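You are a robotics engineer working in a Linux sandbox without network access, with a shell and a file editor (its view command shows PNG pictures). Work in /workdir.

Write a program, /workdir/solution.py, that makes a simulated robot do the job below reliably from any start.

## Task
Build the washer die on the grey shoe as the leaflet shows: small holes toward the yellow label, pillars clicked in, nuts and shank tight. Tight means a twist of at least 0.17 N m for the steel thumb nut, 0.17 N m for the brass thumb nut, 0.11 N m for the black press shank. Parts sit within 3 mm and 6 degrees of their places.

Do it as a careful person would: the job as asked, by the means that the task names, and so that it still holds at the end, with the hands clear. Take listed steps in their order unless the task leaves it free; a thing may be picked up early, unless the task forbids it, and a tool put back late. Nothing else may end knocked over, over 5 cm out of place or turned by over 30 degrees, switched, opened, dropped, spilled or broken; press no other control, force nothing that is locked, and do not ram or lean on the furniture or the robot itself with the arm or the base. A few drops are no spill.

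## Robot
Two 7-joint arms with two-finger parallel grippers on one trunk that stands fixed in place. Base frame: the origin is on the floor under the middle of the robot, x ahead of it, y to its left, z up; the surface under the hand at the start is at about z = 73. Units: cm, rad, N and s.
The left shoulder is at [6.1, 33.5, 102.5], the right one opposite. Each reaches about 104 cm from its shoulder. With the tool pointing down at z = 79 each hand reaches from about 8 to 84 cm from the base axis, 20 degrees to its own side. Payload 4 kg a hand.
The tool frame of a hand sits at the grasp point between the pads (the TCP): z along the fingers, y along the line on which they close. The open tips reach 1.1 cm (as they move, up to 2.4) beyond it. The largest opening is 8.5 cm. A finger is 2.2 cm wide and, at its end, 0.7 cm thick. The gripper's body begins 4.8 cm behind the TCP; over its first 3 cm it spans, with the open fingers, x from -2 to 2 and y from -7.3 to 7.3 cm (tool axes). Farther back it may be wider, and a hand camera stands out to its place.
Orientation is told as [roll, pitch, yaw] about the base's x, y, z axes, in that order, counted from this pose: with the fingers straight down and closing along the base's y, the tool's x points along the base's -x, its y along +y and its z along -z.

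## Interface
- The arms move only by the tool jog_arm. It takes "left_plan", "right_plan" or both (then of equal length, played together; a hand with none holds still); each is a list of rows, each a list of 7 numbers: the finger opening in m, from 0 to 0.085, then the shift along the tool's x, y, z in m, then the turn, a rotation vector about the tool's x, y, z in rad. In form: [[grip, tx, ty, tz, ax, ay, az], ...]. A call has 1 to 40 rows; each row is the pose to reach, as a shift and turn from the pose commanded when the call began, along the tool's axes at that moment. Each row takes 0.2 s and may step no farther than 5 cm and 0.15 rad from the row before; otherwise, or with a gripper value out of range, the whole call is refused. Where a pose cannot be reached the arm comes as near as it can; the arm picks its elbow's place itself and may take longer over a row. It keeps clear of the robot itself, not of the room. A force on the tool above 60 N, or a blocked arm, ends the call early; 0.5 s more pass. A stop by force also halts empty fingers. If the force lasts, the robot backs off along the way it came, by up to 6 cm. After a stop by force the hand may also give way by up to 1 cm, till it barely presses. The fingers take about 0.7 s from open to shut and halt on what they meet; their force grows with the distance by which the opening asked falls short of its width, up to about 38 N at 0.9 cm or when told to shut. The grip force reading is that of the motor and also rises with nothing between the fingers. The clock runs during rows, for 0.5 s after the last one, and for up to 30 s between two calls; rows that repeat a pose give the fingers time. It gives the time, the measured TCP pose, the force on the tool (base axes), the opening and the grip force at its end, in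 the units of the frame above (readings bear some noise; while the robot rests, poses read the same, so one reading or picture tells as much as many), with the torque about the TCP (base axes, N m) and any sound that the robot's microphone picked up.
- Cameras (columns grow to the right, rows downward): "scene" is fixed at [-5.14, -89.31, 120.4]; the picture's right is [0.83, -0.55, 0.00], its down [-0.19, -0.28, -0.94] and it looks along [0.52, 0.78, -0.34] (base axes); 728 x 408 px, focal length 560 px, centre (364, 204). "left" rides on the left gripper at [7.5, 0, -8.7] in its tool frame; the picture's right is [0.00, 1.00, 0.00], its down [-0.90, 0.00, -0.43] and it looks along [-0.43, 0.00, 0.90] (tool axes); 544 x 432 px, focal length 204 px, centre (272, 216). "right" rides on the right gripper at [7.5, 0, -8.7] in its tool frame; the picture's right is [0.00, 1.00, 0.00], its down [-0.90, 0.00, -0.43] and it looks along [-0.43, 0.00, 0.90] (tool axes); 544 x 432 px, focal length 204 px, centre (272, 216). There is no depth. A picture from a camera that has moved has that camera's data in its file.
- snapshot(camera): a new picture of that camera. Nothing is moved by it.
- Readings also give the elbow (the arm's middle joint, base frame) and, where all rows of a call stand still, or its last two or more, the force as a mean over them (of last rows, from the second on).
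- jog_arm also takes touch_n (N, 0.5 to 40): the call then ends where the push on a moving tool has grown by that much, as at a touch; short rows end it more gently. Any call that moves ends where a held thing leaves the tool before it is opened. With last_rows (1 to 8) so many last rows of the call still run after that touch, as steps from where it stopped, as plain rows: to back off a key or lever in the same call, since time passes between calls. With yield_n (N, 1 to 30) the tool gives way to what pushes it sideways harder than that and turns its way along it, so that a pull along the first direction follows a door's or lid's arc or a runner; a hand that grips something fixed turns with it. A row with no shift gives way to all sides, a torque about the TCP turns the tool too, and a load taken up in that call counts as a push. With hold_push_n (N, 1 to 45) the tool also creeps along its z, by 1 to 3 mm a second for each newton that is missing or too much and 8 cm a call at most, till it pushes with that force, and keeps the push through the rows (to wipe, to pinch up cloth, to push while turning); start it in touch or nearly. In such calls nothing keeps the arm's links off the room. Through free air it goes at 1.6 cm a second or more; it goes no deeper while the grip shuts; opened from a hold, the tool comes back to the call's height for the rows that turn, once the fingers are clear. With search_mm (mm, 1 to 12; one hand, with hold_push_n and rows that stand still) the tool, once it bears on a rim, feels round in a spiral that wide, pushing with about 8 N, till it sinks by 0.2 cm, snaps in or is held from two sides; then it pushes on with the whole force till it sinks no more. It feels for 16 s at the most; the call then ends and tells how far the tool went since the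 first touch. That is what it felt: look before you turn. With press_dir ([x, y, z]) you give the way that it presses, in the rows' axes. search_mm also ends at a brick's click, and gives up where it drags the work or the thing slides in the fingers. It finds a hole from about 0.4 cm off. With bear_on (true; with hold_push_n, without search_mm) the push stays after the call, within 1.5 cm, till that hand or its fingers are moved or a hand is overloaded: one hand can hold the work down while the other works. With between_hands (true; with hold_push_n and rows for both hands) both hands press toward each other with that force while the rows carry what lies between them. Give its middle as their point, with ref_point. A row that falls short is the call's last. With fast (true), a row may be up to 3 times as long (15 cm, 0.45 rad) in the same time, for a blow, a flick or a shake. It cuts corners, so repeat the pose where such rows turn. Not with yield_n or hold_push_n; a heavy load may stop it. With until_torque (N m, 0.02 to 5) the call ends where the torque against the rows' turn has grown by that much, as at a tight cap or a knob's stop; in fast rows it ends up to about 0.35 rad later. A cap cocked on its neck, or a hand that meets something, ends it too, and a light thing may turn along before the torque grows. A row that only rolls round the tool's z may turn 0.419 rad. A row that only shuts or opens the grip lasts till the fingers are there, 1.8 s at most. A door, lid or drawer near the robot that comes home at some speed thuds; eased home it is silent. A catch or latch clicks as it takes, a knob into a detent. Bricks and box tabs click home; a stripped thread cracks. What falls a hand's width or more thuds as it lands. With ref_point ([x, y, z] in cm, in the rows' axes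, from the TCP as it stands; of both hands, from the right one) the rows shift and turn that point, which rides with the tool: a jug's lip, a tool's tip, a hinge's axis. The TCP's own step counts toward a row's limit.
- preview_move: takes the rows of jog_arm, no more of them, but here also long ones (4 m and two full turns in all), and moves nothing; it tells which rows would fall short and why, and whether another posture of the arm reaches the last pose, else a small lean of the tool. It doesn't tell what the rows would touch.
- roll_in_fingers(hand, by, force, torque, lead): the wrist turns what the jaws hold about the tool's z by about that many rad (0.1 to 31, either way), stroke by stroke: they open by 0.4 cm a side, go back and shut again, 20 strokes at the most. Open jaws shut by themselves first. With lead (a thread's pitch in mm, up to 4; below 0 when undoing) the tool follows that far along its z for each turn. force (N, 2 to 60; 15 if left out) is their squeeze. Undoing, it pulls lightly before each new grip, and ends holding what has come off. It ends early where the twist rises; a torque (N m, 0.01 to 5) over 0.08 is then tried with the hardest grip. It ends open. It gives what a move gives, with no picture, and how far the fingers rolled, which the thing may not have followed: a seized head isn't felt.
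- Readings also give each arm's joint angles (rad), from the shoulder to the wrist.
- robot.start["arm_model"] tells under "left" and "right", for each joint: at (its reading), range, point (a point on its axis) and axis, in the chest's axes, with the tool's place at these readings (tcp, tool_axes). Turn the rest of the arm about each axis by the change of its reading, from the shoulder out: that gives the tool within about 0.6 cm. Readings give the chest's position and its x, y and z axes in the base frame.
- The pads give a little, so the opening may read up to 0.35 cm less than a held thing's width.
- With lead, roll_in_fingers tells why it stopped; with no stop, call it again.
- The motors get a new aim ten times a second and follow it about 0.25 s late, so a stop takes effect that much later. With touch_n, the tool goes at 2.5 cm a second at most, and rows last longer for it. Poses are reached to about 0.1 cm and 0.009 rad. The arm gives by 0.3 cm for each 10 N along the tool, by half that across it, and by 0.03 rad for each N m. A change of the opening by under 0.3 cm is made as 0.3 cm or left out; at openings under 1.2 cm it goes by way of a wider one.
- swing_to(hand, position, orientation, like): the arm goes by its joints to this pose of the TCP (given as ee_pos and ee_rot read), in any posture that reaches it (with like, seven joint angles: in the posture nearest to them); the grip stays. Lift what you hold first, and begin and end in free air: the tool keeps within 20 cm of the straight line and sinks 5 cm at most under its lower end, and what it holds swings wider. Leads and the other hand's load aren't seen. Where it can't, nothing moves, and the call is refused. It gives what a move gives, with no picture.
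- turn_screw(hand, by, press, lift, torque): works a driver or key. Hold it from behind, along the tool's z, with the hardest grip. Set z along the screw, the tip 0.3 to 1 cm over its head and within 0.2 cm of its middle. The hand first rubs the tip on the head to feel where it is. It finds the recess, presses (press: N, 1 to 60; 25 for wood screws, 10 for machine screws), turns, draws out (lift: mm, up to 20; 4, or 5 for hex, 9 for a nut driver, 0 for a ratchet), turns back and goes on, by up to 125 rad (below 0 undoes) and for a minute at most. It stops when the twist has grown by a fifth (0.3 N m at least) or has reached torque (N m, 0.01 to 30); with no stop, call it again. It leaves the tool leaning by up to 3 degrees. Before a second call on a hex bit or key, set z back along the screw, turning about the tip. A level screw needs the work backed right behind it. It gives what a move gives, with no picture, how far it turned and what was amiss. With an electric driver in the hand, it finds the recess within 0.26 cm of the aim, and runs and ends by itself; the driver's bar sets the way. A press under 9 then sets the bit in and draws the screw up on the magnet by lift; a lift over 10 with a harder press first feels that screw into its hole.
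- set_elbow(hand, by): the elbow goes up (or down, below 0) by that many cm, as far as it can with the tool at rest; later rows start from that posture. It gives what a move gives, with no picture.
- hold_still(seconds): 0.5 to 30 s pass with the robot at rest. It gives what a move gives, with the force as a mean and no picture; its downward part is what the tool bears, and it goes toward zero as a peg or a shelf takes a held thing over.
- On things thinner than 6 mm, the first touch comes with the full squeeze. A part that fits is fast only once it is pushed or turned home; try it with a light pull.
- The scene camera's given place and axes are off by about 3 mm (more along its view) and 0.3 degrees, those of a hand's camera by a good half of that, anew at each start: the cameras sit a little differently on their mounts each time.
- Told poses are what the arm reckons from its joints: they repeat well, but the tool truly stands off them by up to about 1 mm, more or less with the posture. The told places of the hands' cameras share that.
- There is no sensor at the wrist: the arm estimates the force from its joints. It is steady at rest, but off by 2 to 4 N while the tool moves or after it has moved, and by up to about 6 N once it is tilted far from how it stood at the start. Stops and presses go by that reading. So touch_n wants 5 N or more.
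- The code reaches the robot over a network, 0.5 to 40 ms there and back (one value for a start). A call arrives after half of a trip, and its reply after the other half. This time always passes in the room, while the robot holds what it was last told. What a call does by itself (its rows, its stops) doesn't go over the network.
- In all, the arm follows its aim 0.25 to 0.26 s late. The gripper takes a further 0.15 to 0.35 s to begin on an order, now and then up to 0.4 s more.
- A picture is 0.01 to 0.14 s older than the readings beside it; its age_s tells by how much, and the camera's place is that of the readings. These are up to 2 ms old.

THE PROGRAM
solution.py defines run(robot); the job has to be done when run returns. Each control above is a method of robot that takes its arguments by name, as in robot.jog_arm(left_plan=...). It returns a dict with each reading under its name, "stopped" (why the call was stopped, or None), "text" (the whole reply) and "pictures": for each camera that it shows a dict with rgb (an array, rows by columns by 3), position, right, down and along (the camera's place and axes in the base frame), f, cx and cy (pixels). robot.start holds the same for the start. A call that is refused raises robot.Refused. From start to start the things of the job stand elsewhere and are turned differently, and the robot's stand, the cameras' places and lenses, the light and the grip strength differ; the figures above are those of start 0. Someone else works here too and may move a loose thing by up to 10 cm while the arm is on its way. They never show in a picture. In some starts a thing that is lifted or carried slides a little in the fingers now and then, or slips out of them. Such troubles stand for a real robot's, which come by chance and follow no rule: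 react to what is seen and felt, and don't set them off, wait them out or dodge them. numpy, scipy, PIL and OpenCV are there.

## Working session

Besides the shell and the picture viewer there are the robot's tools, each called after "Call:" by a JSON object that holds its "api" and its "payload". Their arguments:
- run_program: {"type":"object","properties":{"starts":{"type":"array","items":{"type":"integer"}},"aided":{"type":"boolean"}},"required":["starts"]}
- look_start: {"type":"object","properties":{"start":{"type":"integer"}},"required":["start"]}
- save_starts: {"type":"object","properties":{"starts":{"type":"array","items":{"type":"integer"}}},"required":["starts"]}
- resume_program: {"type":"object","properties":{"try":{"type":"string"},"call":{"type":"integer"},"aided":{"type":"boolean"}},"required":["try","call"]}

Start 0 reads:
time: 0.0
left_ee_pos: [44.32, 12.28, 104.79]
left_ee_rot: [0.0, 0.0, 0.0]
left_force: [0.0, 0.0, 0.0]
left_ft_torque: [0.0, 0.0, 0.0]
left_width: 8.51
left_finger_force: 0.0
left_joint angles: [0.124, 0.361, -0.534, 1.463, 0.185, 1.368, 2.475]
left_elbow: [20.5, 31.81, 141.99]
right_ee_pos: [47.36, -26.63, 103.28]
right_ee_rot: [0.0, 0.0, 0.002]
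right_force: [0.0, 0.0, 0.0]
right_ft_torque: [0.0, 0.0, 0.0]
right_width: 8.51
right_finger_force: 0.0
right_joint angles: [-0.648, 0.648, -1.4, 1.543, 0.641, 1.489, 2.372]
right_elbow: [25.19, -48.88, 136.39]
chest position: [0.01, -0.03, 102.49]
chest axes: [[1.0, 0.0004, 0.0], [-0.0004, 1.0, 0.0], [0.0, 0.0, 1.0]]
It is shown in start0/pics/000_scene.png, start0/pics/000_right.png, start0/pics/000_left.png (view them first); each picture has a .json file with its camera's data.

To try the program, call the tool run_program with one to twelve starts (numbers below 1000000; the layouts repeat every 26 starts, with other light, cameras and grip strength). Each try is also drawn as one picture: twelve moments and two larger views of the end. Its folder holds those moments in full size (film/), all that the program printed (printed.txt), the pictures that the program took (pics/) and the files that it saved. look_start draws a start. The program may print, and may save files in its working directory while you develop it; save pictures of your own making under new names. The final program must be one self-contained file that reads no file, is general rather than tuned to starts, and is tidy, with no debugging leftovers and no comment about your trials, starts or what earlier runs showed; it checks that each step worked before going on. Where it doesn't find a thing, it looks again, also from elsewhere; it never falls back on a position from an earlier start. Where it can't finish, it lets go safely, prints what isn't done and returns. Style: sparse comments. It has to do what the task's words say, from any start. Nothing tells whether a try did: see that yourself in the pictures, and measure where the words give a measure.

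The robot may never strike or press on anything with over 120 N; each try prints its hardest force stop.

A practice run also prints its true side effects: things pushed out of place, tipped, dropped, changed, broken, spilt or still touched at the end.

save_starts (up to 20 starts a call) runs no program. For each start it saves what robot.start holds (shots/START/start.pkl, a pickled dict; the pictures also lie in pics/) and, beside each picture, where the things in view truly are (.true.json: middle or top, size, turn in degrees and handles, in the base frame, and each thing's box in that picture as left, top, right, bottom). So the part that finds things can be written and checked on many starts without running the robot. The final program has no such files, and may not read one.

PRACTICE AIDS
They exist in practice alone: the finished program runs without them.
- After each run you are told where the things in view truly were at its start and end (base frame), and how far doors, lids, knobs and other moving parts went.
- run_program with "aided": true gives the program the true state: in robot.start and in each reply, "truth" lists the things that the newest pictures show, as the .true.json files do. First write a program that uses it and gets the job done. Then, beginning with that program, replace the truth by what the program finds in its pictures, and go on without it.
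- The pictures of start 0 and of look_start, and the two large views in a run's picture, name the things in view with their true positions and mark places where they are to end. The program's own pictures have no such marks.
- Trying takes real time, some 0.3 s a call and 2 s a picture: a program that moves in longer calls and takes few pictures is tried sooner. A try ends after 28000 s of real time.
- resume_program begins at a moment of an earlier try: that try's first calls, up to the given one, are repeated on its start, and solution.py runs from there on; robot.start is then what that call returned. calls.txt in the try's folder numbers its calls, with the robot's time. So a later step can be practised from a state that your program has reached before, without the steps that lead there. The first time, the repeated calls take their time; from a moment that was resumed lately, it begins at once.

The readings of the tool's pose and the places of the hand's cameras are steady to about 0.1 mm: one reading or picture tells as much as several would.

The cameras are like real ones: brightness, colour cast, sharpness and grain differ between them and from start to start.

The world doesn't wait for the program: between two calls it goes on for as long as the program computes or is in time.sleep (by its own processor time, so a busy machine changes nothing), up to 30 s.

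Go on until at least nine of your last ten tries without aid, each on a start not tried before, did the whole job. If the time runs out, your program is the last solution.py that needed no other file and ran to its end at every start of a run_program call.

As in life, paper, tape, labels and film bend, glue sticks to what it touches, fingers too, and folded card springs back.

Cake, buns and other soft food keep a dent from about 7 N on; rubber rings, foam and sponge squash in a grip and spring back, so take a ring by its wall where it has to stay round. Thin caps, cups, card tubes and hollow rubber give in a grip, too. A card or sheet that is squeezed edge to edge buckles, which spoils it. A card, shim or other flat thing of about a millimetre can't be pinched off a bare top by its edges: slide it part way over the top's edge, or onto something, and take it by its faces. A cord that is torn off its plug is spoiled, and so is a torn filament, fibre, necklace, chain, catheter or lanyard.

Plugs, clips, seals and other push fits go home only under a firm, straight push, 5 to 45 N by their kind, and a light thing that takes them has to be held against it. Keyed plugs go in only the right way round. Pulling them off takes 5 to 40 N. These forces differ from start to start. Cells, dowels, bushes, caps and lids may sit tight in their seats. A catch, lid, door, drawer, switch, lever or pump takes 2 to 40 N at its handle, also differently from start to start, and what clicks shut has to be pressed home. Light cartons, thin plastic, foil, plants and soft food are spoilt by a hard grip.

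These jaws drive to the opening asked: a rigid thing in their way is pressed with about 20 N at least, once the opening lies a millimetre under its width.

```bash
cd /workdir; ls -laR . | head -50; for f in start0/pics/*.json; do echo $f; cat $f; echo; done; nproc; free -g; python3 -c "import cv2, scipy, numpy; print(cv2.__version__, scipy.__version__, numpy.__version__)"
```

```text
.:
total 16
drwxr-xr-x  4 agent agent 4096 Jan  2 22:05 .
drwxr-xr-x 22 root  root  4096 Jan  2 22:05 ..
drwxr-xr-x  2 agent agent 4096 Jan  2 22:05 pics
drwxr-xr-x  3 agent agent 4096 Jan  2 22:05 start0

./pics:
total 8
drwxr-xr-x 2 agent agent 4096 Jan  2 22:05 .
drwxr-xr-x 4 agent agent 4096 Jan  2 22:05 ..

./start0:
total 12
drwxr-xr-x 3 agent agent 4096 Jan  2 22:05 .
drwxr-xr-x 4 agent agent 4096 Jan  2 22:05 ..
drwxr-xr-x 2 agent agent 4096 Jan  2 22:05 pics

./start0/pics:
total 1180
drwxr-xr-x 2 agent agent   4096 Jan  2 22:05 .
drwxr-xr-x 3 agent agent   4096 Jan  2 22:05 ..
-rw-r--r-- 1 agent agent    194 Jan  1  1970 000_left.json
-rw-r--r-- 1 agent agent 325901 Jan  1  1970 000_left.png
-rw-r--r-- 1 agent agent    191 Jan  1  1970 000_right.json
-rw-r--r-- 1 agent agent 355587 Jan  1  1970 000_right.png
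-rw-r--r-- 1 agent agent    196 Jan  1  1970 000_scene.json
-rw-r--r-- 1 agent agent 501027 Jan  1  1970 000_scene.png
start0/pics/000_left.json
{"position": [36.84, 12.37, 113.6], "right": [-0.0009, 1.0, -0.0007], "down": [0.9027, 0.0011, 0.4301], "along": [0.4301, -0.0002, -0.9027], "f": 204.5, "cx": 272.0, "cy": 216.0, "age_s": 0.034}
start0/pics/000_right.json
{"position": [39.89, -26.67, 111.99], "right": [-0.0015, 1.0, 0.0], "down": [0.9027, 0.0013, 0.4304], "along": [0.4304, 0.0006, -0.9027], "f": 204.5, "cx": 272.0, "cy": 216.0, "age_s": 0.039}
start0/pics/000_scene.json
{"position": [-5.14, -89.31, 120.4], "right": [0.8322, -0.5545, 0.0], "down": [-0.1893, -0.2841, -0.9399], "along": [0.5211, 0.7822, -0.3414], "f": 560.5, "cx": 364.0, "cy": 204.0, "age_s": 0.044}
2
               total        used        free      shared  buff/cache   available
Mem:               3           0           3           0           0           3
Swap:              0           0           0
4.12.0 1.16.1 2.3.5
```

View /workdir/start0/pics/000_scene.png

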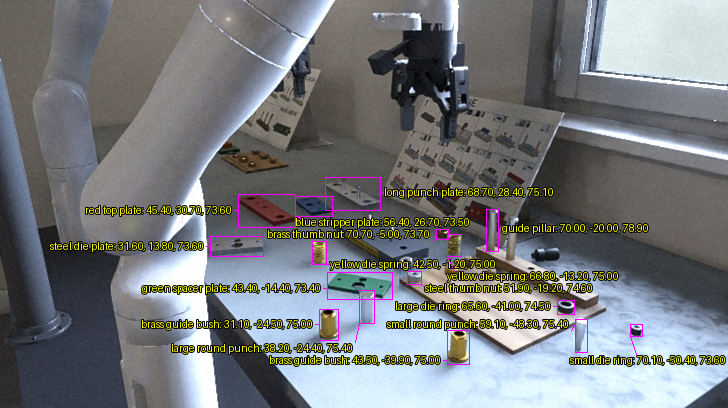

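View /workdir/start0/pics/000_right.png

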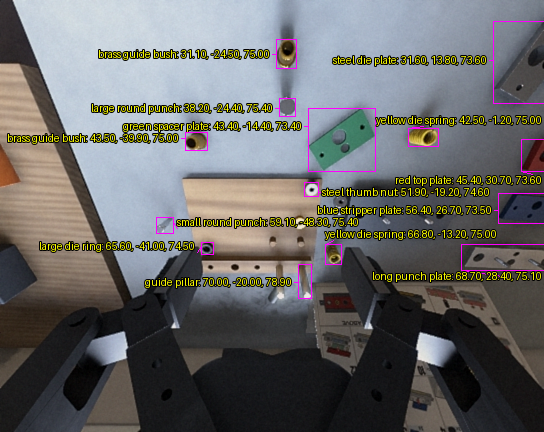

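View /workdir/start0/pics/000_left.png

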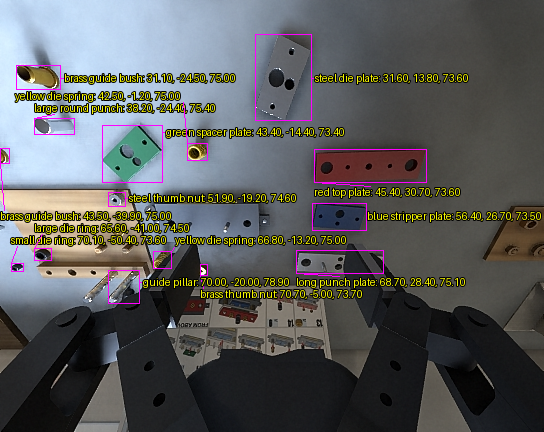

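Call:
{"api": "save_starts", "payload": {"starts": [0,1,2,3,4,5,6,7,8,9,10,11,12]}}

```text
shots/0: start.pkl, pics/000_scene.true.json, pics/000_right.true.json, pics/000_left.true.json
shots/1: start.pkl, pics/000_scene.true.json, pics/000_right.true.json, pics/000_left.true.json
shots/2: start.pkl, pics/000_scene.true.json, pics/000_right.true.json, pics/000_left.true.json
shots/3: start.pkl, pics/000_scene.true.json, pics/000_right.true.json, pics/000_left.true.json
shots/4: start.pkl, pics/000_scene.true.json, pics/000_right.true.json, pics/000_left.true.json
shots/5: start.pkl, pics/000_scene.true.json, pics/000_right.true.json, pics/000_left.true.json
shots/6: start.pkl, pics/000_scene.true.json, pics/000_right.true.json, pics/000_left.true.json
shots/7: start.pkl, pics/000_scene.true.json, pics/000_right.true.json, pics/000_left.true.json
shots/8: start.pkl, pics/000_scene.true.json, pics/000_right.true.json, pics/000_left.true.json
shots/9: start.pkl, pics/000_scene.true.json, pics/000_right.true.json, pics/000_left.true.json
shots/10: start.pkl, pics/000_scene.true.json, pics/000_right.true.json, pics/000_left.true.json
shots/11: start.pkl, pics/000_scene.true.json, pics/000_right.true.json, pics/000_left.true.json
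shots/12: start.pkl, pics/000_scene.true.json, pics/000_right.true.json, pics/000_left.true.json
```

Call:
{"api": "look_start", "payload": {"start": 1}}

```text
time: 0.0
left_ee_pos: [48.7, 24.16, 106.82]
left_ee_rot: [0.0, -0.002, -0.002]
left_force: [0.0, 0.0, 0.0]
left_ft_torque: [0.0, 0.0, 0.0]
left_width: 8.5
left_finger_force: 0.1
left_joint angles: [-0.086, 0.333, -0.414, 1.414, 0.134, 1.422, 2.817]
left_elbow: [19.4, 34.8, 142.28]
right_ee_pos: [43.27, -15.46, 107.26]
right_ee_rot: [0.0, -0.002, 0.0]
right_force: [0.0, 0.0, 0.0]
right_ft_torque: [0.0, 0.0, 0.0]
right_width: 8.5
right_finger_force: 0.1
right_joint angles: [-0.096, 0.326, -0.747, 1.471, 0.222, 1.429, 2.485]
right_elbow: [19.01, -35.0, 142.47]
chest position: [-0.0, 0.02, 102.48]
chest axes: [[1.0, 0.0, 0.0], [0.0, 1.0, 0.0], [0.0, 0.0, 1.0]]
pictures: runs/002_start1/pics/000_scene.png, runs/002_start1/pics/000_right.png, runs/002_start1/pics/000_left.png
```

```bash
cd /workdir; ls -R shots/0 runs; cat shots/0/pics/000_left.true.json; echo; cat shots/0/pics/000_right.true.json; echo; cat shots/0/pics/000_scene.true.json; python3 -c "
import pickle
d=pickle.load(open('shots/0/start.pkl','rb'))
for k,v in d.items():
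    if k=='pictures': print(k,{a:{x:(y.shape if hasattr(y,'shape') else y) for x,y in b.items()} for a,b in v.items()})
    else: print(k,repr(v))
"
```

```text
runs:
002_start1

runs/002_start1:
pics

runs/002_start1/pics:
000_left.json
000_left.png
000_right.json
000_right.png
000_scene.json
000_scene.png

shots/0:
pics
start.pkl

shots/0/pics:
000_left.json
000_left.png
000_left.true.json
000_right.json
000_right.png
000_right.true.json
000_scene.json
000_scene.png
000_scene.true.json
{"time_s": 0.0, "things": [{"name": "steel die plate", "centre": [31.6, 13.8, 73.6], "size": [10.4, 5.4, 1.2], "yaw": 159.0, "tilt": 0, "foot_top_z": [73.0, 74.2], "box": [255, 34, 311, 120]}, {"name": "small die ring", "centre": [70.1, -50.4, 73.6], "size": [1.6, 1.6, 1.2], "yaw": 115.0, "tilt": 0, "foot_top_z": [73.0, 74.2], "box": [11, 263, 23, 271]}, {"name": "large die ring", "centre": [65.6, -41.0, 74.5], "size": [2.5, 2.5, 1.2], "yaw": 171.0, "tilt": 0, "foot_top_z": [73.9, 75.1], "box": [34, 248, 51, 260]}, {"name": "blue stripper plate", "centre": [56.4, 26.7, 73.5], "size": [10.4, 5.4, 1.0], "yaw": 85.0, "tilt": 0, "foot_top_z": [73.0, 74.0], "box": [312, 203, 366, 230]}, {"name": "long punch plate", "centre": [68.7, 28.4, 75.1], "size": [20.0, 5.4, 4.2], "yaw": -93.0, "tilt": 0, "foot_top_z": [73.0, 77.2], "box": [296, 250, 383, 273]}, {"name": "green spacer plate", "centre": [43.4, -14.4, 73.4], "size": [10.4, 5.4, 0.8], "yaw": 126.0, "tilt": 0, "foot_top_z": [73.0, 73.8], "box": [102, 125, 162, 182]}, {"name": "red top plate", "centre": [45.4, 30.7, 73.6], "size": [20.0, 5.4, 1.2], "yaw": -88.0, "tilt": 0, "foot_top_z": [73.0, 74.2], "box": [314, 149, 426, 182]}, {"name": "small round punch", "centre": [59.1, -48.3, 75.4], "size": [1.5, 1.5, 4.9], "yaw": -27.0, "tilt": 0, "foot_top_z":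 [73.0, 77.9]}, {"name": "large round punch", "centre": [38.2, -24.4, 75.4], "size": [2.4, 2.4, 4.9], "yaw": 0.0, "tilt": 0, "foot_top_z": [73.0, 77.9], "box": [34, 118, 74, 134]}, {"name": "yellow die spring", "centre": [42.5, -1.2, 75.0], "size": [2.6, 2.6, 4.0], "yaw": 169.0, "tilt": 0, "foot_top_z": [73.0, 77.0], "box": [187, 143, 207, 160]}, {"name": "brass guide bush", "centre": [43.5, -39.9, 75.0], "size": [3.0, 3.0, 4.0], "yaw": 110.0, "tilt": 0, "foot_top_z": [73.0, 76.9], "box": [0, 148, 9, 163]}, {"name": "yellow die spring", "centre": [66.8, -13.2, 75.0], "size": [2.6, 2.6, 4.0], "yaw": 2.0, "tilt": 0, "foot_top_z": [73.0, 77.0], "box": [153, 251, 171, 268]}, {"name": "brass guide bush", "centre": [31.1, -24.5, 75.0], "size": [3.0, 3.0, 4.0], "yaw": 78.0, "tilt": 0, "foot_top_z": [73.0, 76.9], "box": [16, 65, 60, 89]}, {"name": "steel thumb nut", "centre": [51.9, -19.2, 74.6], "size": [2.4, 2.4, 1.4], "yaw": 58.0, "tilt": 0, "foot_top_z": [73.9, 75.3], "box": [108, 192, 125, 206]}, {"name": "brass thumb nut", "centre": [70.7, -5.0, 73.7], "size": [2.4, 2.4, 1.4], "yaw": 90.0, "tilt": 0, "foot_top_z": [73.0, 74.4], "box": [200, 264, 207, 275]}, {"name": "guide pillar", "centre": [70.0, -20.0, 78.9], "size": [1.6, 1.6, 10.0], "yaw": -90.0, "tilt": 0, "foot_top_z": [73.9, 83.9], "box": [108, 270, 139, 303]}]}
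{"time_s": 0.0, "things": [{"name": "steel die plate", "centre": [31.6, 13.8, 73.6], "size": [10.4, 5.4, 1.2], "yaw": 159.0, "tilt": 0, "foot_top_z": [73.0, 74.2], "box": [493, 21, 544, 103]}, {"name": "small die ring", "centre": [70.1, -50.4, 73.6], "size": [1.6, 1.6, 1.2], "yaw": 115.0, "tilt": 0, "foot_top_z": [73.0, 74.2]}, {"name": "large die ring", "centre": [65.6, -41.0, 74.5], "size": [2.5, 2.5, 1.2], "yaw": 171.0, "tilt": 0, "foot_top_z": [73.9, 75.1], "box": [201, 242, 213, 254]}, {"name": "blue stripper plate", "centre": [56.4, 26.7, 73.5], "size": [10.4, 5.4, 1.0], "yaw": 85.0, "tilt": 0, "foot_top_z": [73.0, 74.0], "box": [498, 193, 544, 223]}, {"name": "long punch plate", "centre": [68.7, 28.4, 75.1], "size": [20.0, 5.4, 4.2], "yaw": -93.0, "tilt": 0, "foot_top_z": [73.0, 77.2], "box": [461, 244, 544, 270]}, {"name": "green spacer plate", "centre": [43.4, -14.4, 73.4], "size": [10.4, 5.4, 0.8], "yaw": 126.0, "tilt": 0, "foot_top_z": [73.0, 73.8], "box": [308, 108, 375, 171]}, {"name": "red top plate", "centre": [45.4, 30.7, 73.6], "size": [20.0, 5.4, 1.2], "yaw": -88.0, "tilt": 0, "foot_top_z": [73.0, 74.2], "box": [521, 139, 544, 171]}, {"name": "small round punch", "centre": [59.1, -48.3, 75.4], "size": [1.5, 1.5, 4.9], "yaw": -27.0, "tilt": 0, "foot_top_z": [73.0, 77.9], "box": [156, 217, 173, 233]}, {"name": "large round punch", "centre": [38.2, -24.4, 75.4], "size": [2.4, 2.4, 4.9], "yaw": 0.0, "tilt": 0, "foot_top_z": [73.0, 77.9], "box": [279, 98, 295, 116]}, {"name": "yellow die spring", "centre": [42.5, -1.2, 75.0], "size": [2.6, 2.6, 4.0], "yaw": 169.0, "tilt": 0, "foot_top_z": [73.0, 77.0], "box": [408, 128, 438, 146]}, {"name": "brass guide bush", "centre": [43.5, -39.9, 75.0], "size": [3.0, 3.0, 4.0], "yaw": 110.0, "tilt": 0, "foot_top_z": [73.0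, 76.9], "box": [185, 132, 207, 150]}, {"name": "yellow die spring", "centre": [66.8, -13.2, 75.0], "size": [2.6, 2.6, 4.0], "yaw": 2.0, "tilt": 0, "foot_top_z": [73.0, 77.0], "box": [325, 244, 341, 264]}, {"name": "brass guide bush", "centre": [31.1, -24.5, 75.0], "size": [3.0, 3.0, 4.0], "yaw": 78.0, "tilt": 0, "foot_top_z": [73.0, 76.9], "box": [276, 39, 296, 68]}, {"name": "steel thumb nut", "centre": [51.9, -19.2, 74.6], "size": [2.4, 2.4, 1.4], "yaw": 58.0, "tilt": 0, "foot_top_z": [73.9, 75.3], "box": [304, 182, 318, 196]}, {"name": "brass thumb nut", "centre": [70.7, -5.0, 73.7], "size": [2.4, 2.4, 1.4], "yaw": 90.0, "tilt": 0, "foot_top_z": [73.0, 74.4]}, {"name": "guide pillar", "centre": [70.0, -20.0, 78.9], "size": [1.6, 1.6, 10.0], "yaw": -90.0, "tilt": 0, "foot_top_z": [73.9, 83.9], "box": [298, 264, 311, 298]}]}
{"time_s": 0.0, "things": [{"name": "steel die plate", "centre": [31.6, 13.8, 73.6], "size": [10.4, 5.4, 1.2], "yaw": 159.0, "tilt": 0, "foot_top_z": [73.0, 74.2], "box": [210, 236, 263, 256]}, {"name": "small die ring", "centre": [70.1, -50.4, 73.6], "size": [1.6, 1.6, 1.2], "yaw": 115.0, "tilt": 0, "foot_top_z": [73.0, 74.2], "box": [630, 324, 642, 336]}, {"name": "large die ring", "centre": [65.6, -41.0, 74.5], "size": [2.5, 2.5, 1.2], "yaw": 171.0, "tilt": 0, "foot_top_z": [73.9, 75.1], "box": [557, 300, 574, 314]}, {"name": "blue stripper plate", "centre": [56.4, 26.7, 73.5], "size": [10.4, 5.4, 1.0], "yaw": 85.0, "tilt": 0, "foot_top_z": [73.0, 74.0], "box": [295, 196, 332, 216]}, {"name": "long punch plate", "centre": [68.7, 28.4, 75.1], "size": [20.0, 5.4, 4.2], "yaw": -93.0, "tilt": 0, "foot_top_z": [73.0, 77.2], "box": [325, 177, 380, 210]}, {"name": "green spacer plate", "centre": [43.4, -14.4, 73.4], "size": [10.4, 5.4, 0.8], "yaw": 126.0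, "tilt": 0, "foot_top_z": [73.0, 73.8], "box": [327, 272, 392, 299]}, {"name": "red top plate", "centre": [45.4, 30.7, 73.6], "size": [20.0, 5.4, 1.2], "yaw": -88.0, "tilt": 0, "foot_top_z": [73.0, 74.2], "box": [238, 194, 295, 227]}, {"name": "small round punch", "centre": [59.1, -48.3, 75.4], "size": [1.5, 1.5, 4.9], "yaw": -27.0, "tilt": 0, "foot_top_z": [73.0, 77.9], "box": [575, 319, 587, 352]}, {"name": "large round punch", "centre": [38.2, -24.4, 75.4], "size": [2.4, 2.4, 4.9], "yaw": 0.0, "tilt": 0, "foot_top_z": [73.0, 77.9], "box": [359, 290, 374, 323]}, {"name": "yellow die spring", "centre": [42.5, -1.2, 75.0], "size": [2.6, 2.6, 4.0], "yaw": 169.0, "tilt": 0, "foot_top_z": [73.0, 77.0], "box": [312, 241, 326, 264]}, {"name": "brass guide bush", "centre": [43.5, -39.9, 75.0], "size": [3.0, 3.0, 4.0], "yaw": 110.0, "tilt": 0, "foot_top_z": [73.0, 76.9], "box": [447, 330, 469, 364]}, {"name": "yellow die spring", "centre": [66.8, -13.2, 75.0], "size": [2.6, 2.6, 4.0], "yaw": 2.0, "tilt": 0, "foot_top_z": [73.0, 77.0], "box": [447, 234, 461, 256]}, {"name": "brass guide bush", "centre": [31.1, -24.5, 75.0], "size": [3.0, 3.0, 4.0], "yaw": 78.0, "tilt": 0, "foot_top_z": [73.0, 76.9], "box": [319, 309, 338, 340]}, {"name": "steel thumb nut", "centre": [51.9, -19.2, 74.6], "size": [2.4, 2.4, 1.4], "yaw": 58.0, "tilt": 0, "foot_top_z": [73.9, 75.3], "box": [407, 271, 421, 284]}, {"name": "brass thumb nut", "centre": [70.7, -5.0, 73.7], "size": [2.4, 2.4, 1.4], "yaw": 90.0, "tilt": 0, "foot_top_z": [73.0, 74.4], "box": [436, 229, 448, 239]}, {"name": "guide pillar", "centre": [70.0, -20.0, 78.9], "size": [1.6, 1.6, 10.0], "yaw": -90.0, "tilt": 0, "foot_top_z": [73.9, 83.9], "box": [486, 209, 498, 251]}]}stopped None
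text 'time: 0.0\nleft_ee_pos: [44.32, 12.28, 104.79]\nleft_ee_rot: [0.0, 0.0, 0.0]\nleft_force: [0.0, 0.0, 0.0]\nleft_ft_torque: [0.0, 0.0, 0.0]\nleft_width: 8.51\nleft_finger_force: 0.0\nleft_joint angles: [0.124, 0.361, -0.534, 1.463, 0.185, 1.368, 2.475]\nleft_elbow: [20.5, 31.81, 141.99]\nright_ee_pos: [47.36, -26.63, 103.28]\nright_ee_rot: [0.0, 0.0, 0.002]\nright_force: [0.0, 0.0, 0.0]\nright_ft_torque: [0.0, 0.0, 0.0]\nright_width: 8.51\nright_finger_force: 0.0\nright_joint angles: [-0.648, 0.648, -1.4, 1.543, 0.641, 1.489, 2.372]\nright_elbow: [25.19, -48.88, 136.39]\nchest position: [0.01, -0.03, 102.49]\nchest axes: [[1.0, 0.0004, 0.0], [-0.0004, 1.0, 0.0], [0.0, 0.0, 1.0]]'
time 0.0
left_ee_pos [44.32, 12.28, 104.79]
left_ee_rot [0.0, 0.0, 0.0]
left_force [0.0, 0.0, 0.0]
left_ft_torque [0.0, 0.0, 0.0]
left_width 8.51
left_finger_force 0.0
left_joint angles [0.124, 0.361, -0.534, 1.463, 0.185, 1.368, 2.475]
left_elbow [20.5, 31.81, 141.99]
right_ee_pos [47.36, -26.63, 103.28]
right_ee_rot [0.0, 0.0, 0.002]
right_force [0.0, 0.0, 0.0]
right_ft_torque [0.0, 0.0, 0.0]
right_width 8.51
right_finger_force 0.0
right_joint angles [-0.648, 0.648, -1.4, 1.543, 0.641, 1.489, 2.372]
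right_elbow [25.19, -48.88, 136.39]
chest position [0.01, -0.03, 102.49]
chest axes [[1.0, 0.0004, 0.0], [-0.0004, 1.0, 0.0], [0.0, 0.0, 1.0]]
pictures {'scene': {'position': (3,), 'right': (3,), 'down': (3,), 'along': (3,), 'f': 560.5, 'cx': 364.0, 'cy': 204.0, 'age_s': 0.044, 'rgb': (408, 728, 3)}, 'right': {'position': (3,), 'right': (3,), 'down': (3,), 'along': (3,), 'f': 204.5, 'cx': 272.0, 'cy': 216.0, 'age_s': 0.039, 'rgb': (432, 544, 3)}, 'left': {'position': (3,), 'right': (3,), 'down': (3,), 'along': (3,), 'f': 204.5, 'cx': 272.0, 'cy': 216.0, 'age_s': 0.034, 'rgb': (432, 544, 3)}}
arm_model {'left': {'at': [0.12339, 0.36059, -0.53425, 1.46311, 0.18483, 1.36781, 2.47453], 'range': [[-3.05433, 3.05433], [-2.19911, 2.19911], [-3.05433, 3.05433], [0.03491, 2.53073], [-3.05433, 3.05433], [-2.04204, 2.04204], [-3.05433, 3.05433]], 'point': [[6.0, 33.0, -12.84], [6.07, 33.53, 0.0], [13.51, 33.25, 19.69], [20.51, 31.83, 39.49], [36.18, 18.7, 35.4], [44.33, 12.27, 33.27], [44.32, 12.26, 16.53]], 'axis': [[0.0, 0.0, -1.0], [0.1231, 0.9924, 0.0], [0.3501, -0.0434, 0.9357], [0.5788, 0.7954, -0.1796], [0.7699, -0.6056, -0.2013], [0.6183, 0.7859, 0.0003], [0.0004, 0.0001, -1.0]], 'slides': [False, False, False, False, False, False, False], 'tcp': [44.33, 12.26, 2.32], 'tool_axes': [[-1.0, -0.0004, -0.0004], [-0.0004, 1.0, 0.0001], [0.0004, 0.0001, -1.0]]}, 'right': {'at': [-0.64804, 0.64804, -1.4001, 1.54357, 0.63984, 1.48911, 2.37243], 'range': [[-3.05433, 3.05433], [-2.19911, 2.19911], [-3.05433, 3.05433], [0.03491, 2.53073], [-3.05433, 3.05433], [-2.04204, 2.04204], [-3.05433, 3.05433]], 'point': [[6.0, -33.0, -12.84], [5.68, -33.43, 0.0], [15.42, -41.6, 16.77], [25.21, -48.88, 33.92], [39.79, -34.03, 32.62], [47.36, -26.67, 31.76], [47.36, -26.65, 15.02]], 'axis': [[0.0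, 0.0, 1.0], [0.6037, 0.7972, 0.0], [-0.4813, 0.3644, -0.7972], [-0.5238, 0.6097, 0.5949], [-0.7157, -0.6937, 0.0808], [-0.696, 0.7181, -0.0003], [-0.0008, -0.0004, 1.0]], 'slides': [False, False, False, False, False, False, False], 'tcp': [47.37, -26.65, 0.81], 'tool_axes': [[-1.0, -0.0007, -0.0008], [-0.0007, 1.0, 0.0004], [0.0008, 0.0004, -1.0]]}}
```

View /workdir/runs/002_start1/pics/000_scene.png

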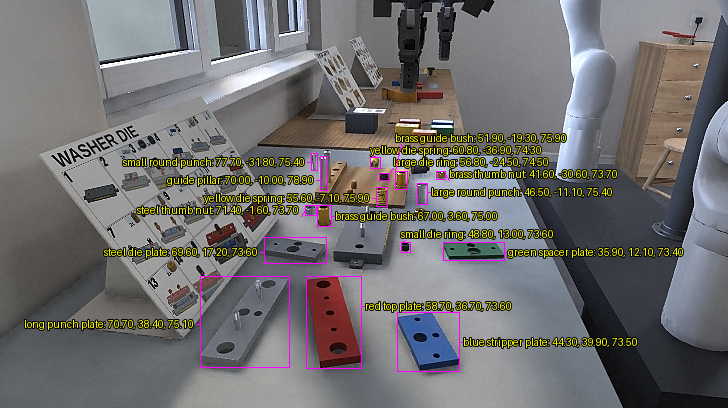

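```bash
cd /workdir; mkdir -p v; cat > mont.py <<'E'
import sys, cv2, numpy as np
def mont(ims, cols, out, s=1):
    ims=[cv2.imread(i) if isinstance(i,str) else i for i in ims]
    h=max(i.shape[0] for i in ims); w=max(i.shape[1] for i in ims)
    rows=(len(ims)+cols-1)//cols
    M=np.zeros((rows*h,cols*w,3),np.uint8)
    for k,i in enumerate(ims):
        M[k//cols*h:k//cols*h+i.shape[0],k%cols*w:k%cols*w+i.shape[1]]=i
    if s!=1: M=cv2.resize(M,None,fx=s,fy=s,interpolation=cv2.INTER_CUBIC if s>1 else cv2.INTER_AREA)
    cv2.imwrite(out,M)
if __name__=='__main__':
    mont(sys.argv[4:],int(sys.argv[2]),sys.argv[1],float(sys.argv[3]))
E
python3 mont.py v/a.png 2 1 shots/{0,1,2,3,4,5}/pics/000_scene.png; python3 mont.py v/b.png 2 1 shots/{6,7,8,9,10,11}/pics/000_scene.png
python3 - <<'E'
import json
for s in range(13):
    th={}
    for c in ['scene','left','right']:
        for t in json.load(open(f'shots/{s}/pics/000_{c}.true.json'))['things']:
            th[(t['name'],tuple(t['centre']))]=t
    print('START',s)
    for k in sorted(th):
        t=th[k]; print('  ',t['name'],t['centre'],t['size'],t['yaw'],t['tilt'],t['foot_top_z'], {a:b for a,b in t.items() if a not in('name','centre','size','yaw','tilt','foot_top_z','box')} or '')
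    if s>3: break
E
```

```text
START 0
   blue stripper plate [56.4, 26.7, 73.5] [10.4, 5.4, 1.0] 85.0 0 [73.0, 74.0] 
   brass guide bush [31.1, -24.5, 75.0] [3.0, 3.0, 4.0] 78.0 0 [73.0, 76.9] 
   brass guide bush [43.5, -39.9, 75.0] [3.0, 3.0, 4.0] 110.0 0 [73.0, 76.9] 
   brass thumb nut [70.7, -5.0, 73.7] [2.4, 2.4, 1.4] 90.0 0 [73.0, 74.4] 
   green spacer plate [43.4, -14.4, 73.4] [10.4, 5.4, 0.8] 126.0 0 [73.0, 73.8] 
   guide pillar [70.0, -20.0, 78.9] [1.6, 1.6, 10.0] -90.0 0 [73.9, 83.9] 
   large die ring [65.6, -41.0, 74.5] [2.5, 2.5, 1.2] 171.0 0 [73.9, 75.1] 
   large round punch [38.2, -24.4, 75.4] [2.4, 2.4, 4.9] 0.0 0 [73.0, 77.9] 
   long punch plate [68.7, 28.4, 75.1] [20.0, 5.4, 4.2] -93.0 0 [73.0, 77.2] 
   red top plate [45.4, 30.7, 73.6] [20.0, 5.4, 1.2] -88.0 0 [73.0, 74.2] 
   small die ring [70.1, -50.4, 73.6] [1.6, 1.6, 1.2] 115.0 0 [73.0, 74.2] 
   small round punch [59.1, -48.3, 75.4] [1.5, 1.5, 4.9] -27.0 0 [73.0, 77.9] 
   steel die plate [31.6, 13.8, 73.6] [10.4, 5.4, 1.2] 159.0 0 [73.0, 74.2] 
   steel thumb nut [51.9, -19.2, 74.6] [2.4, 2.4, 1.4] 58.0 0 [73.9, 75.3] 
   yellow die spring [42.5, -1.2, 75.0] [2.6, 2.6, 4.0] 169.0 0 [73.0, 77.0] 
   yellow die spring [66.8, -13.2, 75.0] [2.6, 2.6, 4.0] 2.0 0 [73.0, 77.0] 
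START 1
   blue stripper plate [44.3, 39.9, 73.5] [10.4, 5.4, 1.0] -70.0 0 [73.0, 74.0] 
   brass guide bush [51.9, -19.3, 75.9] [3.0, 3.0, 4.0] -43.0 0 [73.9, 77.8] 
   brass guide bush [67.0, 3.6, 75.0] [3.0, 3.0, 4.0] -7.0 0 [73.0, 76.9] 
   brass thumb nut [41.6, -30.6, 73.7] [2.4, 2.4, 1.4] -68.0 0 [73.0, 74.4] 
   green spacer plate [35.9, 12.1, 73.4] [10.4, 5.4, 0.8] 11.0 0 [73.0, 73.8] 
   guide pillar [70.0, -10.0, 78.9] [1.6, 1.6, 10.0] -90.0 0 [73.9, 83.9] 
   large die ring [56.8, -24.5, 74.5] [2.5, 2.5, 1.2] -91.0 0 [73.9, 75.1] 
   large round punch [46.5, -11.1, 75.4] [2.4, 2.4, 4.9] 72.0 0 [73.0, 77.9] 
   long punch plate [70.7, 38.4, 75.1] [20.0, 5.4, 4.2] -92.0 0 [73.0, 77.2] 
   red top plate [58.7, 36.7, 73.6] [20.0, 5.4, 1.2] -70.0 0 [73.0, 74.2] 
   small die ring [48.8, 13.0, 73.6] [1.6, 1.6, 1.2] 20.0 0 [73.0, 74.2] 
   small round punch [77.7, -31.8, 75.4] [1.5, 1.5, 4.9] 118.0 0 [73.0, 77.9] 
   steel die plate [69.6, 17.2, 73.6] [10.4, 5.4, 1.2] -9.0 0 [73.0, 74.2] 
   steel thumb nut [71.4, -1.6, 73.7] [2.4, 2.4, 1.4] -146.0 0 [73.0, 74.4] 
   yellow die spring [55.6, -7.1, 75.9] [2.6, 2.6, 4.0] 23.0 0 [73.9, 77.9] 
   yellow die spring [60.8, -36.9, 74.3] [2.6, 2.6, 4.0] -177.0 90 [72.7, 75.8] 
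START 2
   blue stripper plate [42.5, 31.1, 73.5] [10.4, 5.4, 1.0] 147.0 0 [73.0, 74.0] 
   brass guide bush [34.8, -17.4, 75.0] [3.0, 3.0, 4.0] -171.0 0 [73.0, 76.9] 
   brass guide bush [53.1, -27.5, 75.9] [3.0, 3.0, 4.0] -78.0 0 [73.9, 77.8] 
   brass thumb nut [31.3, -3.8, 73.7] [2.4, 2.4, 1.4] 146.0 0 [73.0, 74.4] 
   green spacer plate [69.1, 15.9, 73.4] [10.4, 5.4, 0.8] 68.0 0 [73.0, 73.8] 
   guide pillar [70.2, -6.9, 78.9] [1.6, 1.6, 10.0] -90.0 0 [73.9, 83.9] 
   large die ring [51.1, -14.5, 74.5] [2.5, 2.5, 1.2] -165.0 0 [73.9, 75.1] 
   large round punch [58.6, -36.6, 75.4] [2.4, 2.4, 4.9] 157.0 0 [73.0, 77.9] 
   long punch plate [71.2, 42.4, 75.1] [20.0, 5.4, 4.2] -87.0 0 [73.0, 77.2] 
   red top plate [63.5, 39.7, 73.6] [20.0, 5.4, 1.2] -90.0 0 [73.0, 74.2] 
   small die ring [59.1, -23.6, 74.5] [1.6, 1.6, 1.2] 101.0 0 [73.9, 75.1] 
   small round punch [68.4, 24.3, 75.4] [1.5, 1.5, 4.9] 154.0 0 [73.0, 77.9] 
   steel die plate [50.5, 42.9, 73.6] [10.4, 5.4, 1.2] 3.0 0 [73.0, 74.2] 
   steel thumb nut [63.3, -19.7, 74.6] [2.4, 2.4, 1.4] 154.0 0 [73.9, 75.3] 
   yellow die spring [54.7, 2.0, 75.0] [2.6, 2.6, 4.0] -45.0 0 [73.0, 77.0] 
   yellow die spring [69.2, 5.6, 75.0] [2.6, 2.6, 4.0] 8.0 0 [73.0, 77.0] 
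START 3
   blue stripper plate [46.8, 26.9, 73.5] [10.4, 5.4, 1.0] -1.0 0 [73.0, 74.0] 
   brass guide bush [37.2, -16.7, 75.0] [3.0, 3.0, 4.0] -172.0 0 [73.0, 76.9] 
   brass guide bush [44.2, -9.7, 75.0] [3.0, 3.0, 4.0] 58.0 0 [73.0, 77.0] 
   brass thumb nut [84.6, -38.6, 73.7] [2.4, 2.4, 1.4] 49.0 0 [73.0, 74.4] 
   green spacer plate [67.6, -6.4, 73.4] [10.4, 5.4, 0.8] 109.0 0 [73.0, 73.8] 
   guide pillar [70.0, -25.0, 78.9] [1.6, 1.6, 10.0] -90.0 0 [73.9, 83.9] 
   large die ring [76.5, -47.0, 73.6] [2.5, 2.5, 1.2] -144.0 0 [73.0, 74.2] 
   large round punch [63.8, -29.4, 76.3] [2.4, 2.4, 4.9] -87.0 0 [73.9, 78.8] 
   long punch plate [69.7, 22.9, 75.1] [20.0, 5.4, 4.2] -93.0 0 [73.0, 77.2] 
   red top plate [60.0, 16.9, 73.6] [20.0, 5.4, 1.2] 94.0 0 [73.0, 74.2] 
   small die ring [36.3, -42.4, 73.6] [1.6, 1.6, 1.2] -13.0 0 [73.0, 74.2] 
   small round punch [52.0, -41.2, 76.3] [1.5, 1.5, 4.9] -120.0 0 [73.9, 78.8] 
   steel die plate [39.4, -4.0, 73.6] [10.4, 5.4, 1.2] 169.0 0 [73.0, 74.2] 
   steel thumb nut [44.7, -22.4, 73.7] [2.4, 2.4, 1.4] -26.0 0 [73.0, 74.4] 
   yellow die spring [68.5, -54.8, 75.0] [2.6, 2.6, 4.0] 36.0 0 [73.0, 77.0] 
   yellow die spring [75.1, -10.6, 75.0] [2.6, 2.6, 4.0] 111.0 0 [73.0, 77.0] 
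START 4
   blue stripper plate [46.9, 30.2, 73.5] [10.4, 5.4, 1.0] -145.0 0 [73.0, 74.0] 
   brass guide bush [44.4, -36.4, 75.0] [3.0, 3.0, 4.0] 165.0 0 [73.0, 76.9] 
   brass guide bush [54.5, -15.8, 75.0] [3.0, 3.0, 4.0] -167.0 0 [73.0, 76.9] 
   brass thumb nut [48.0, -7.4, 73.7] [2.4, 2.4, 1.4] -52.0 0 [73.0, 74.4] 
   green spacer plate [51.9, 2.8, 73.4] [10.4, 5.4, 0.8] -126.0 0 [73.0, 73.8] 
   guide pillar [75.0, -25.0, 78.9] [1.6, 1.6, 10.0] -90.0 0 [73.9, 83.9] 
   large die ring [78.9, -17.0, 73.6] [2.5, 2.5, 1.2] 122.0 0 [73.0, 74.2] 
   large round punch [43.2, -49.7, 75.4] [2.4, 2.4, 4.9] -92.0 0 [73.0, 77.9] 
   long punch plate [75.0, 20.6, 75.1] [20.0, 5.4, 4.2] -92.0 0 [73.0, 77.2] 
   red top plate [63.8, 23.3, 73.6] [20.0, 5.4, 1.2] -98.0 0 [73.0, 74.2] 
   small die ring [86.4, -39.3, 73.6] [1.6, 1.6, 1.2] 96.0 0 [73.0, 74.2] 
   small round punch [37.3, -29.7, 75.4] [1.5, 1.5, 4.9] -38.0 0 [73.0, 77.9] 
   steel die plate [39.9, 10.3, 73.6] [10.4, 5.4, 1.2] -54.0 0 [73.0, 74.2] 
   steel thumb nut [83.9, -52.4, 73.7] [2.4, 2.4, 1.4] 29.0 0 [73.0, 74.4] 
   yellow die spring [52.7, -22.7, 75.0] [2.6, 2.6, 4.0] 85.0 0 [73.0, 77.0] 
   yellow die spring [73.3, -6.0, 75.0] [2.6, 2.6, 4.0] 14.0 0 [73.0, 77.0] 
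```

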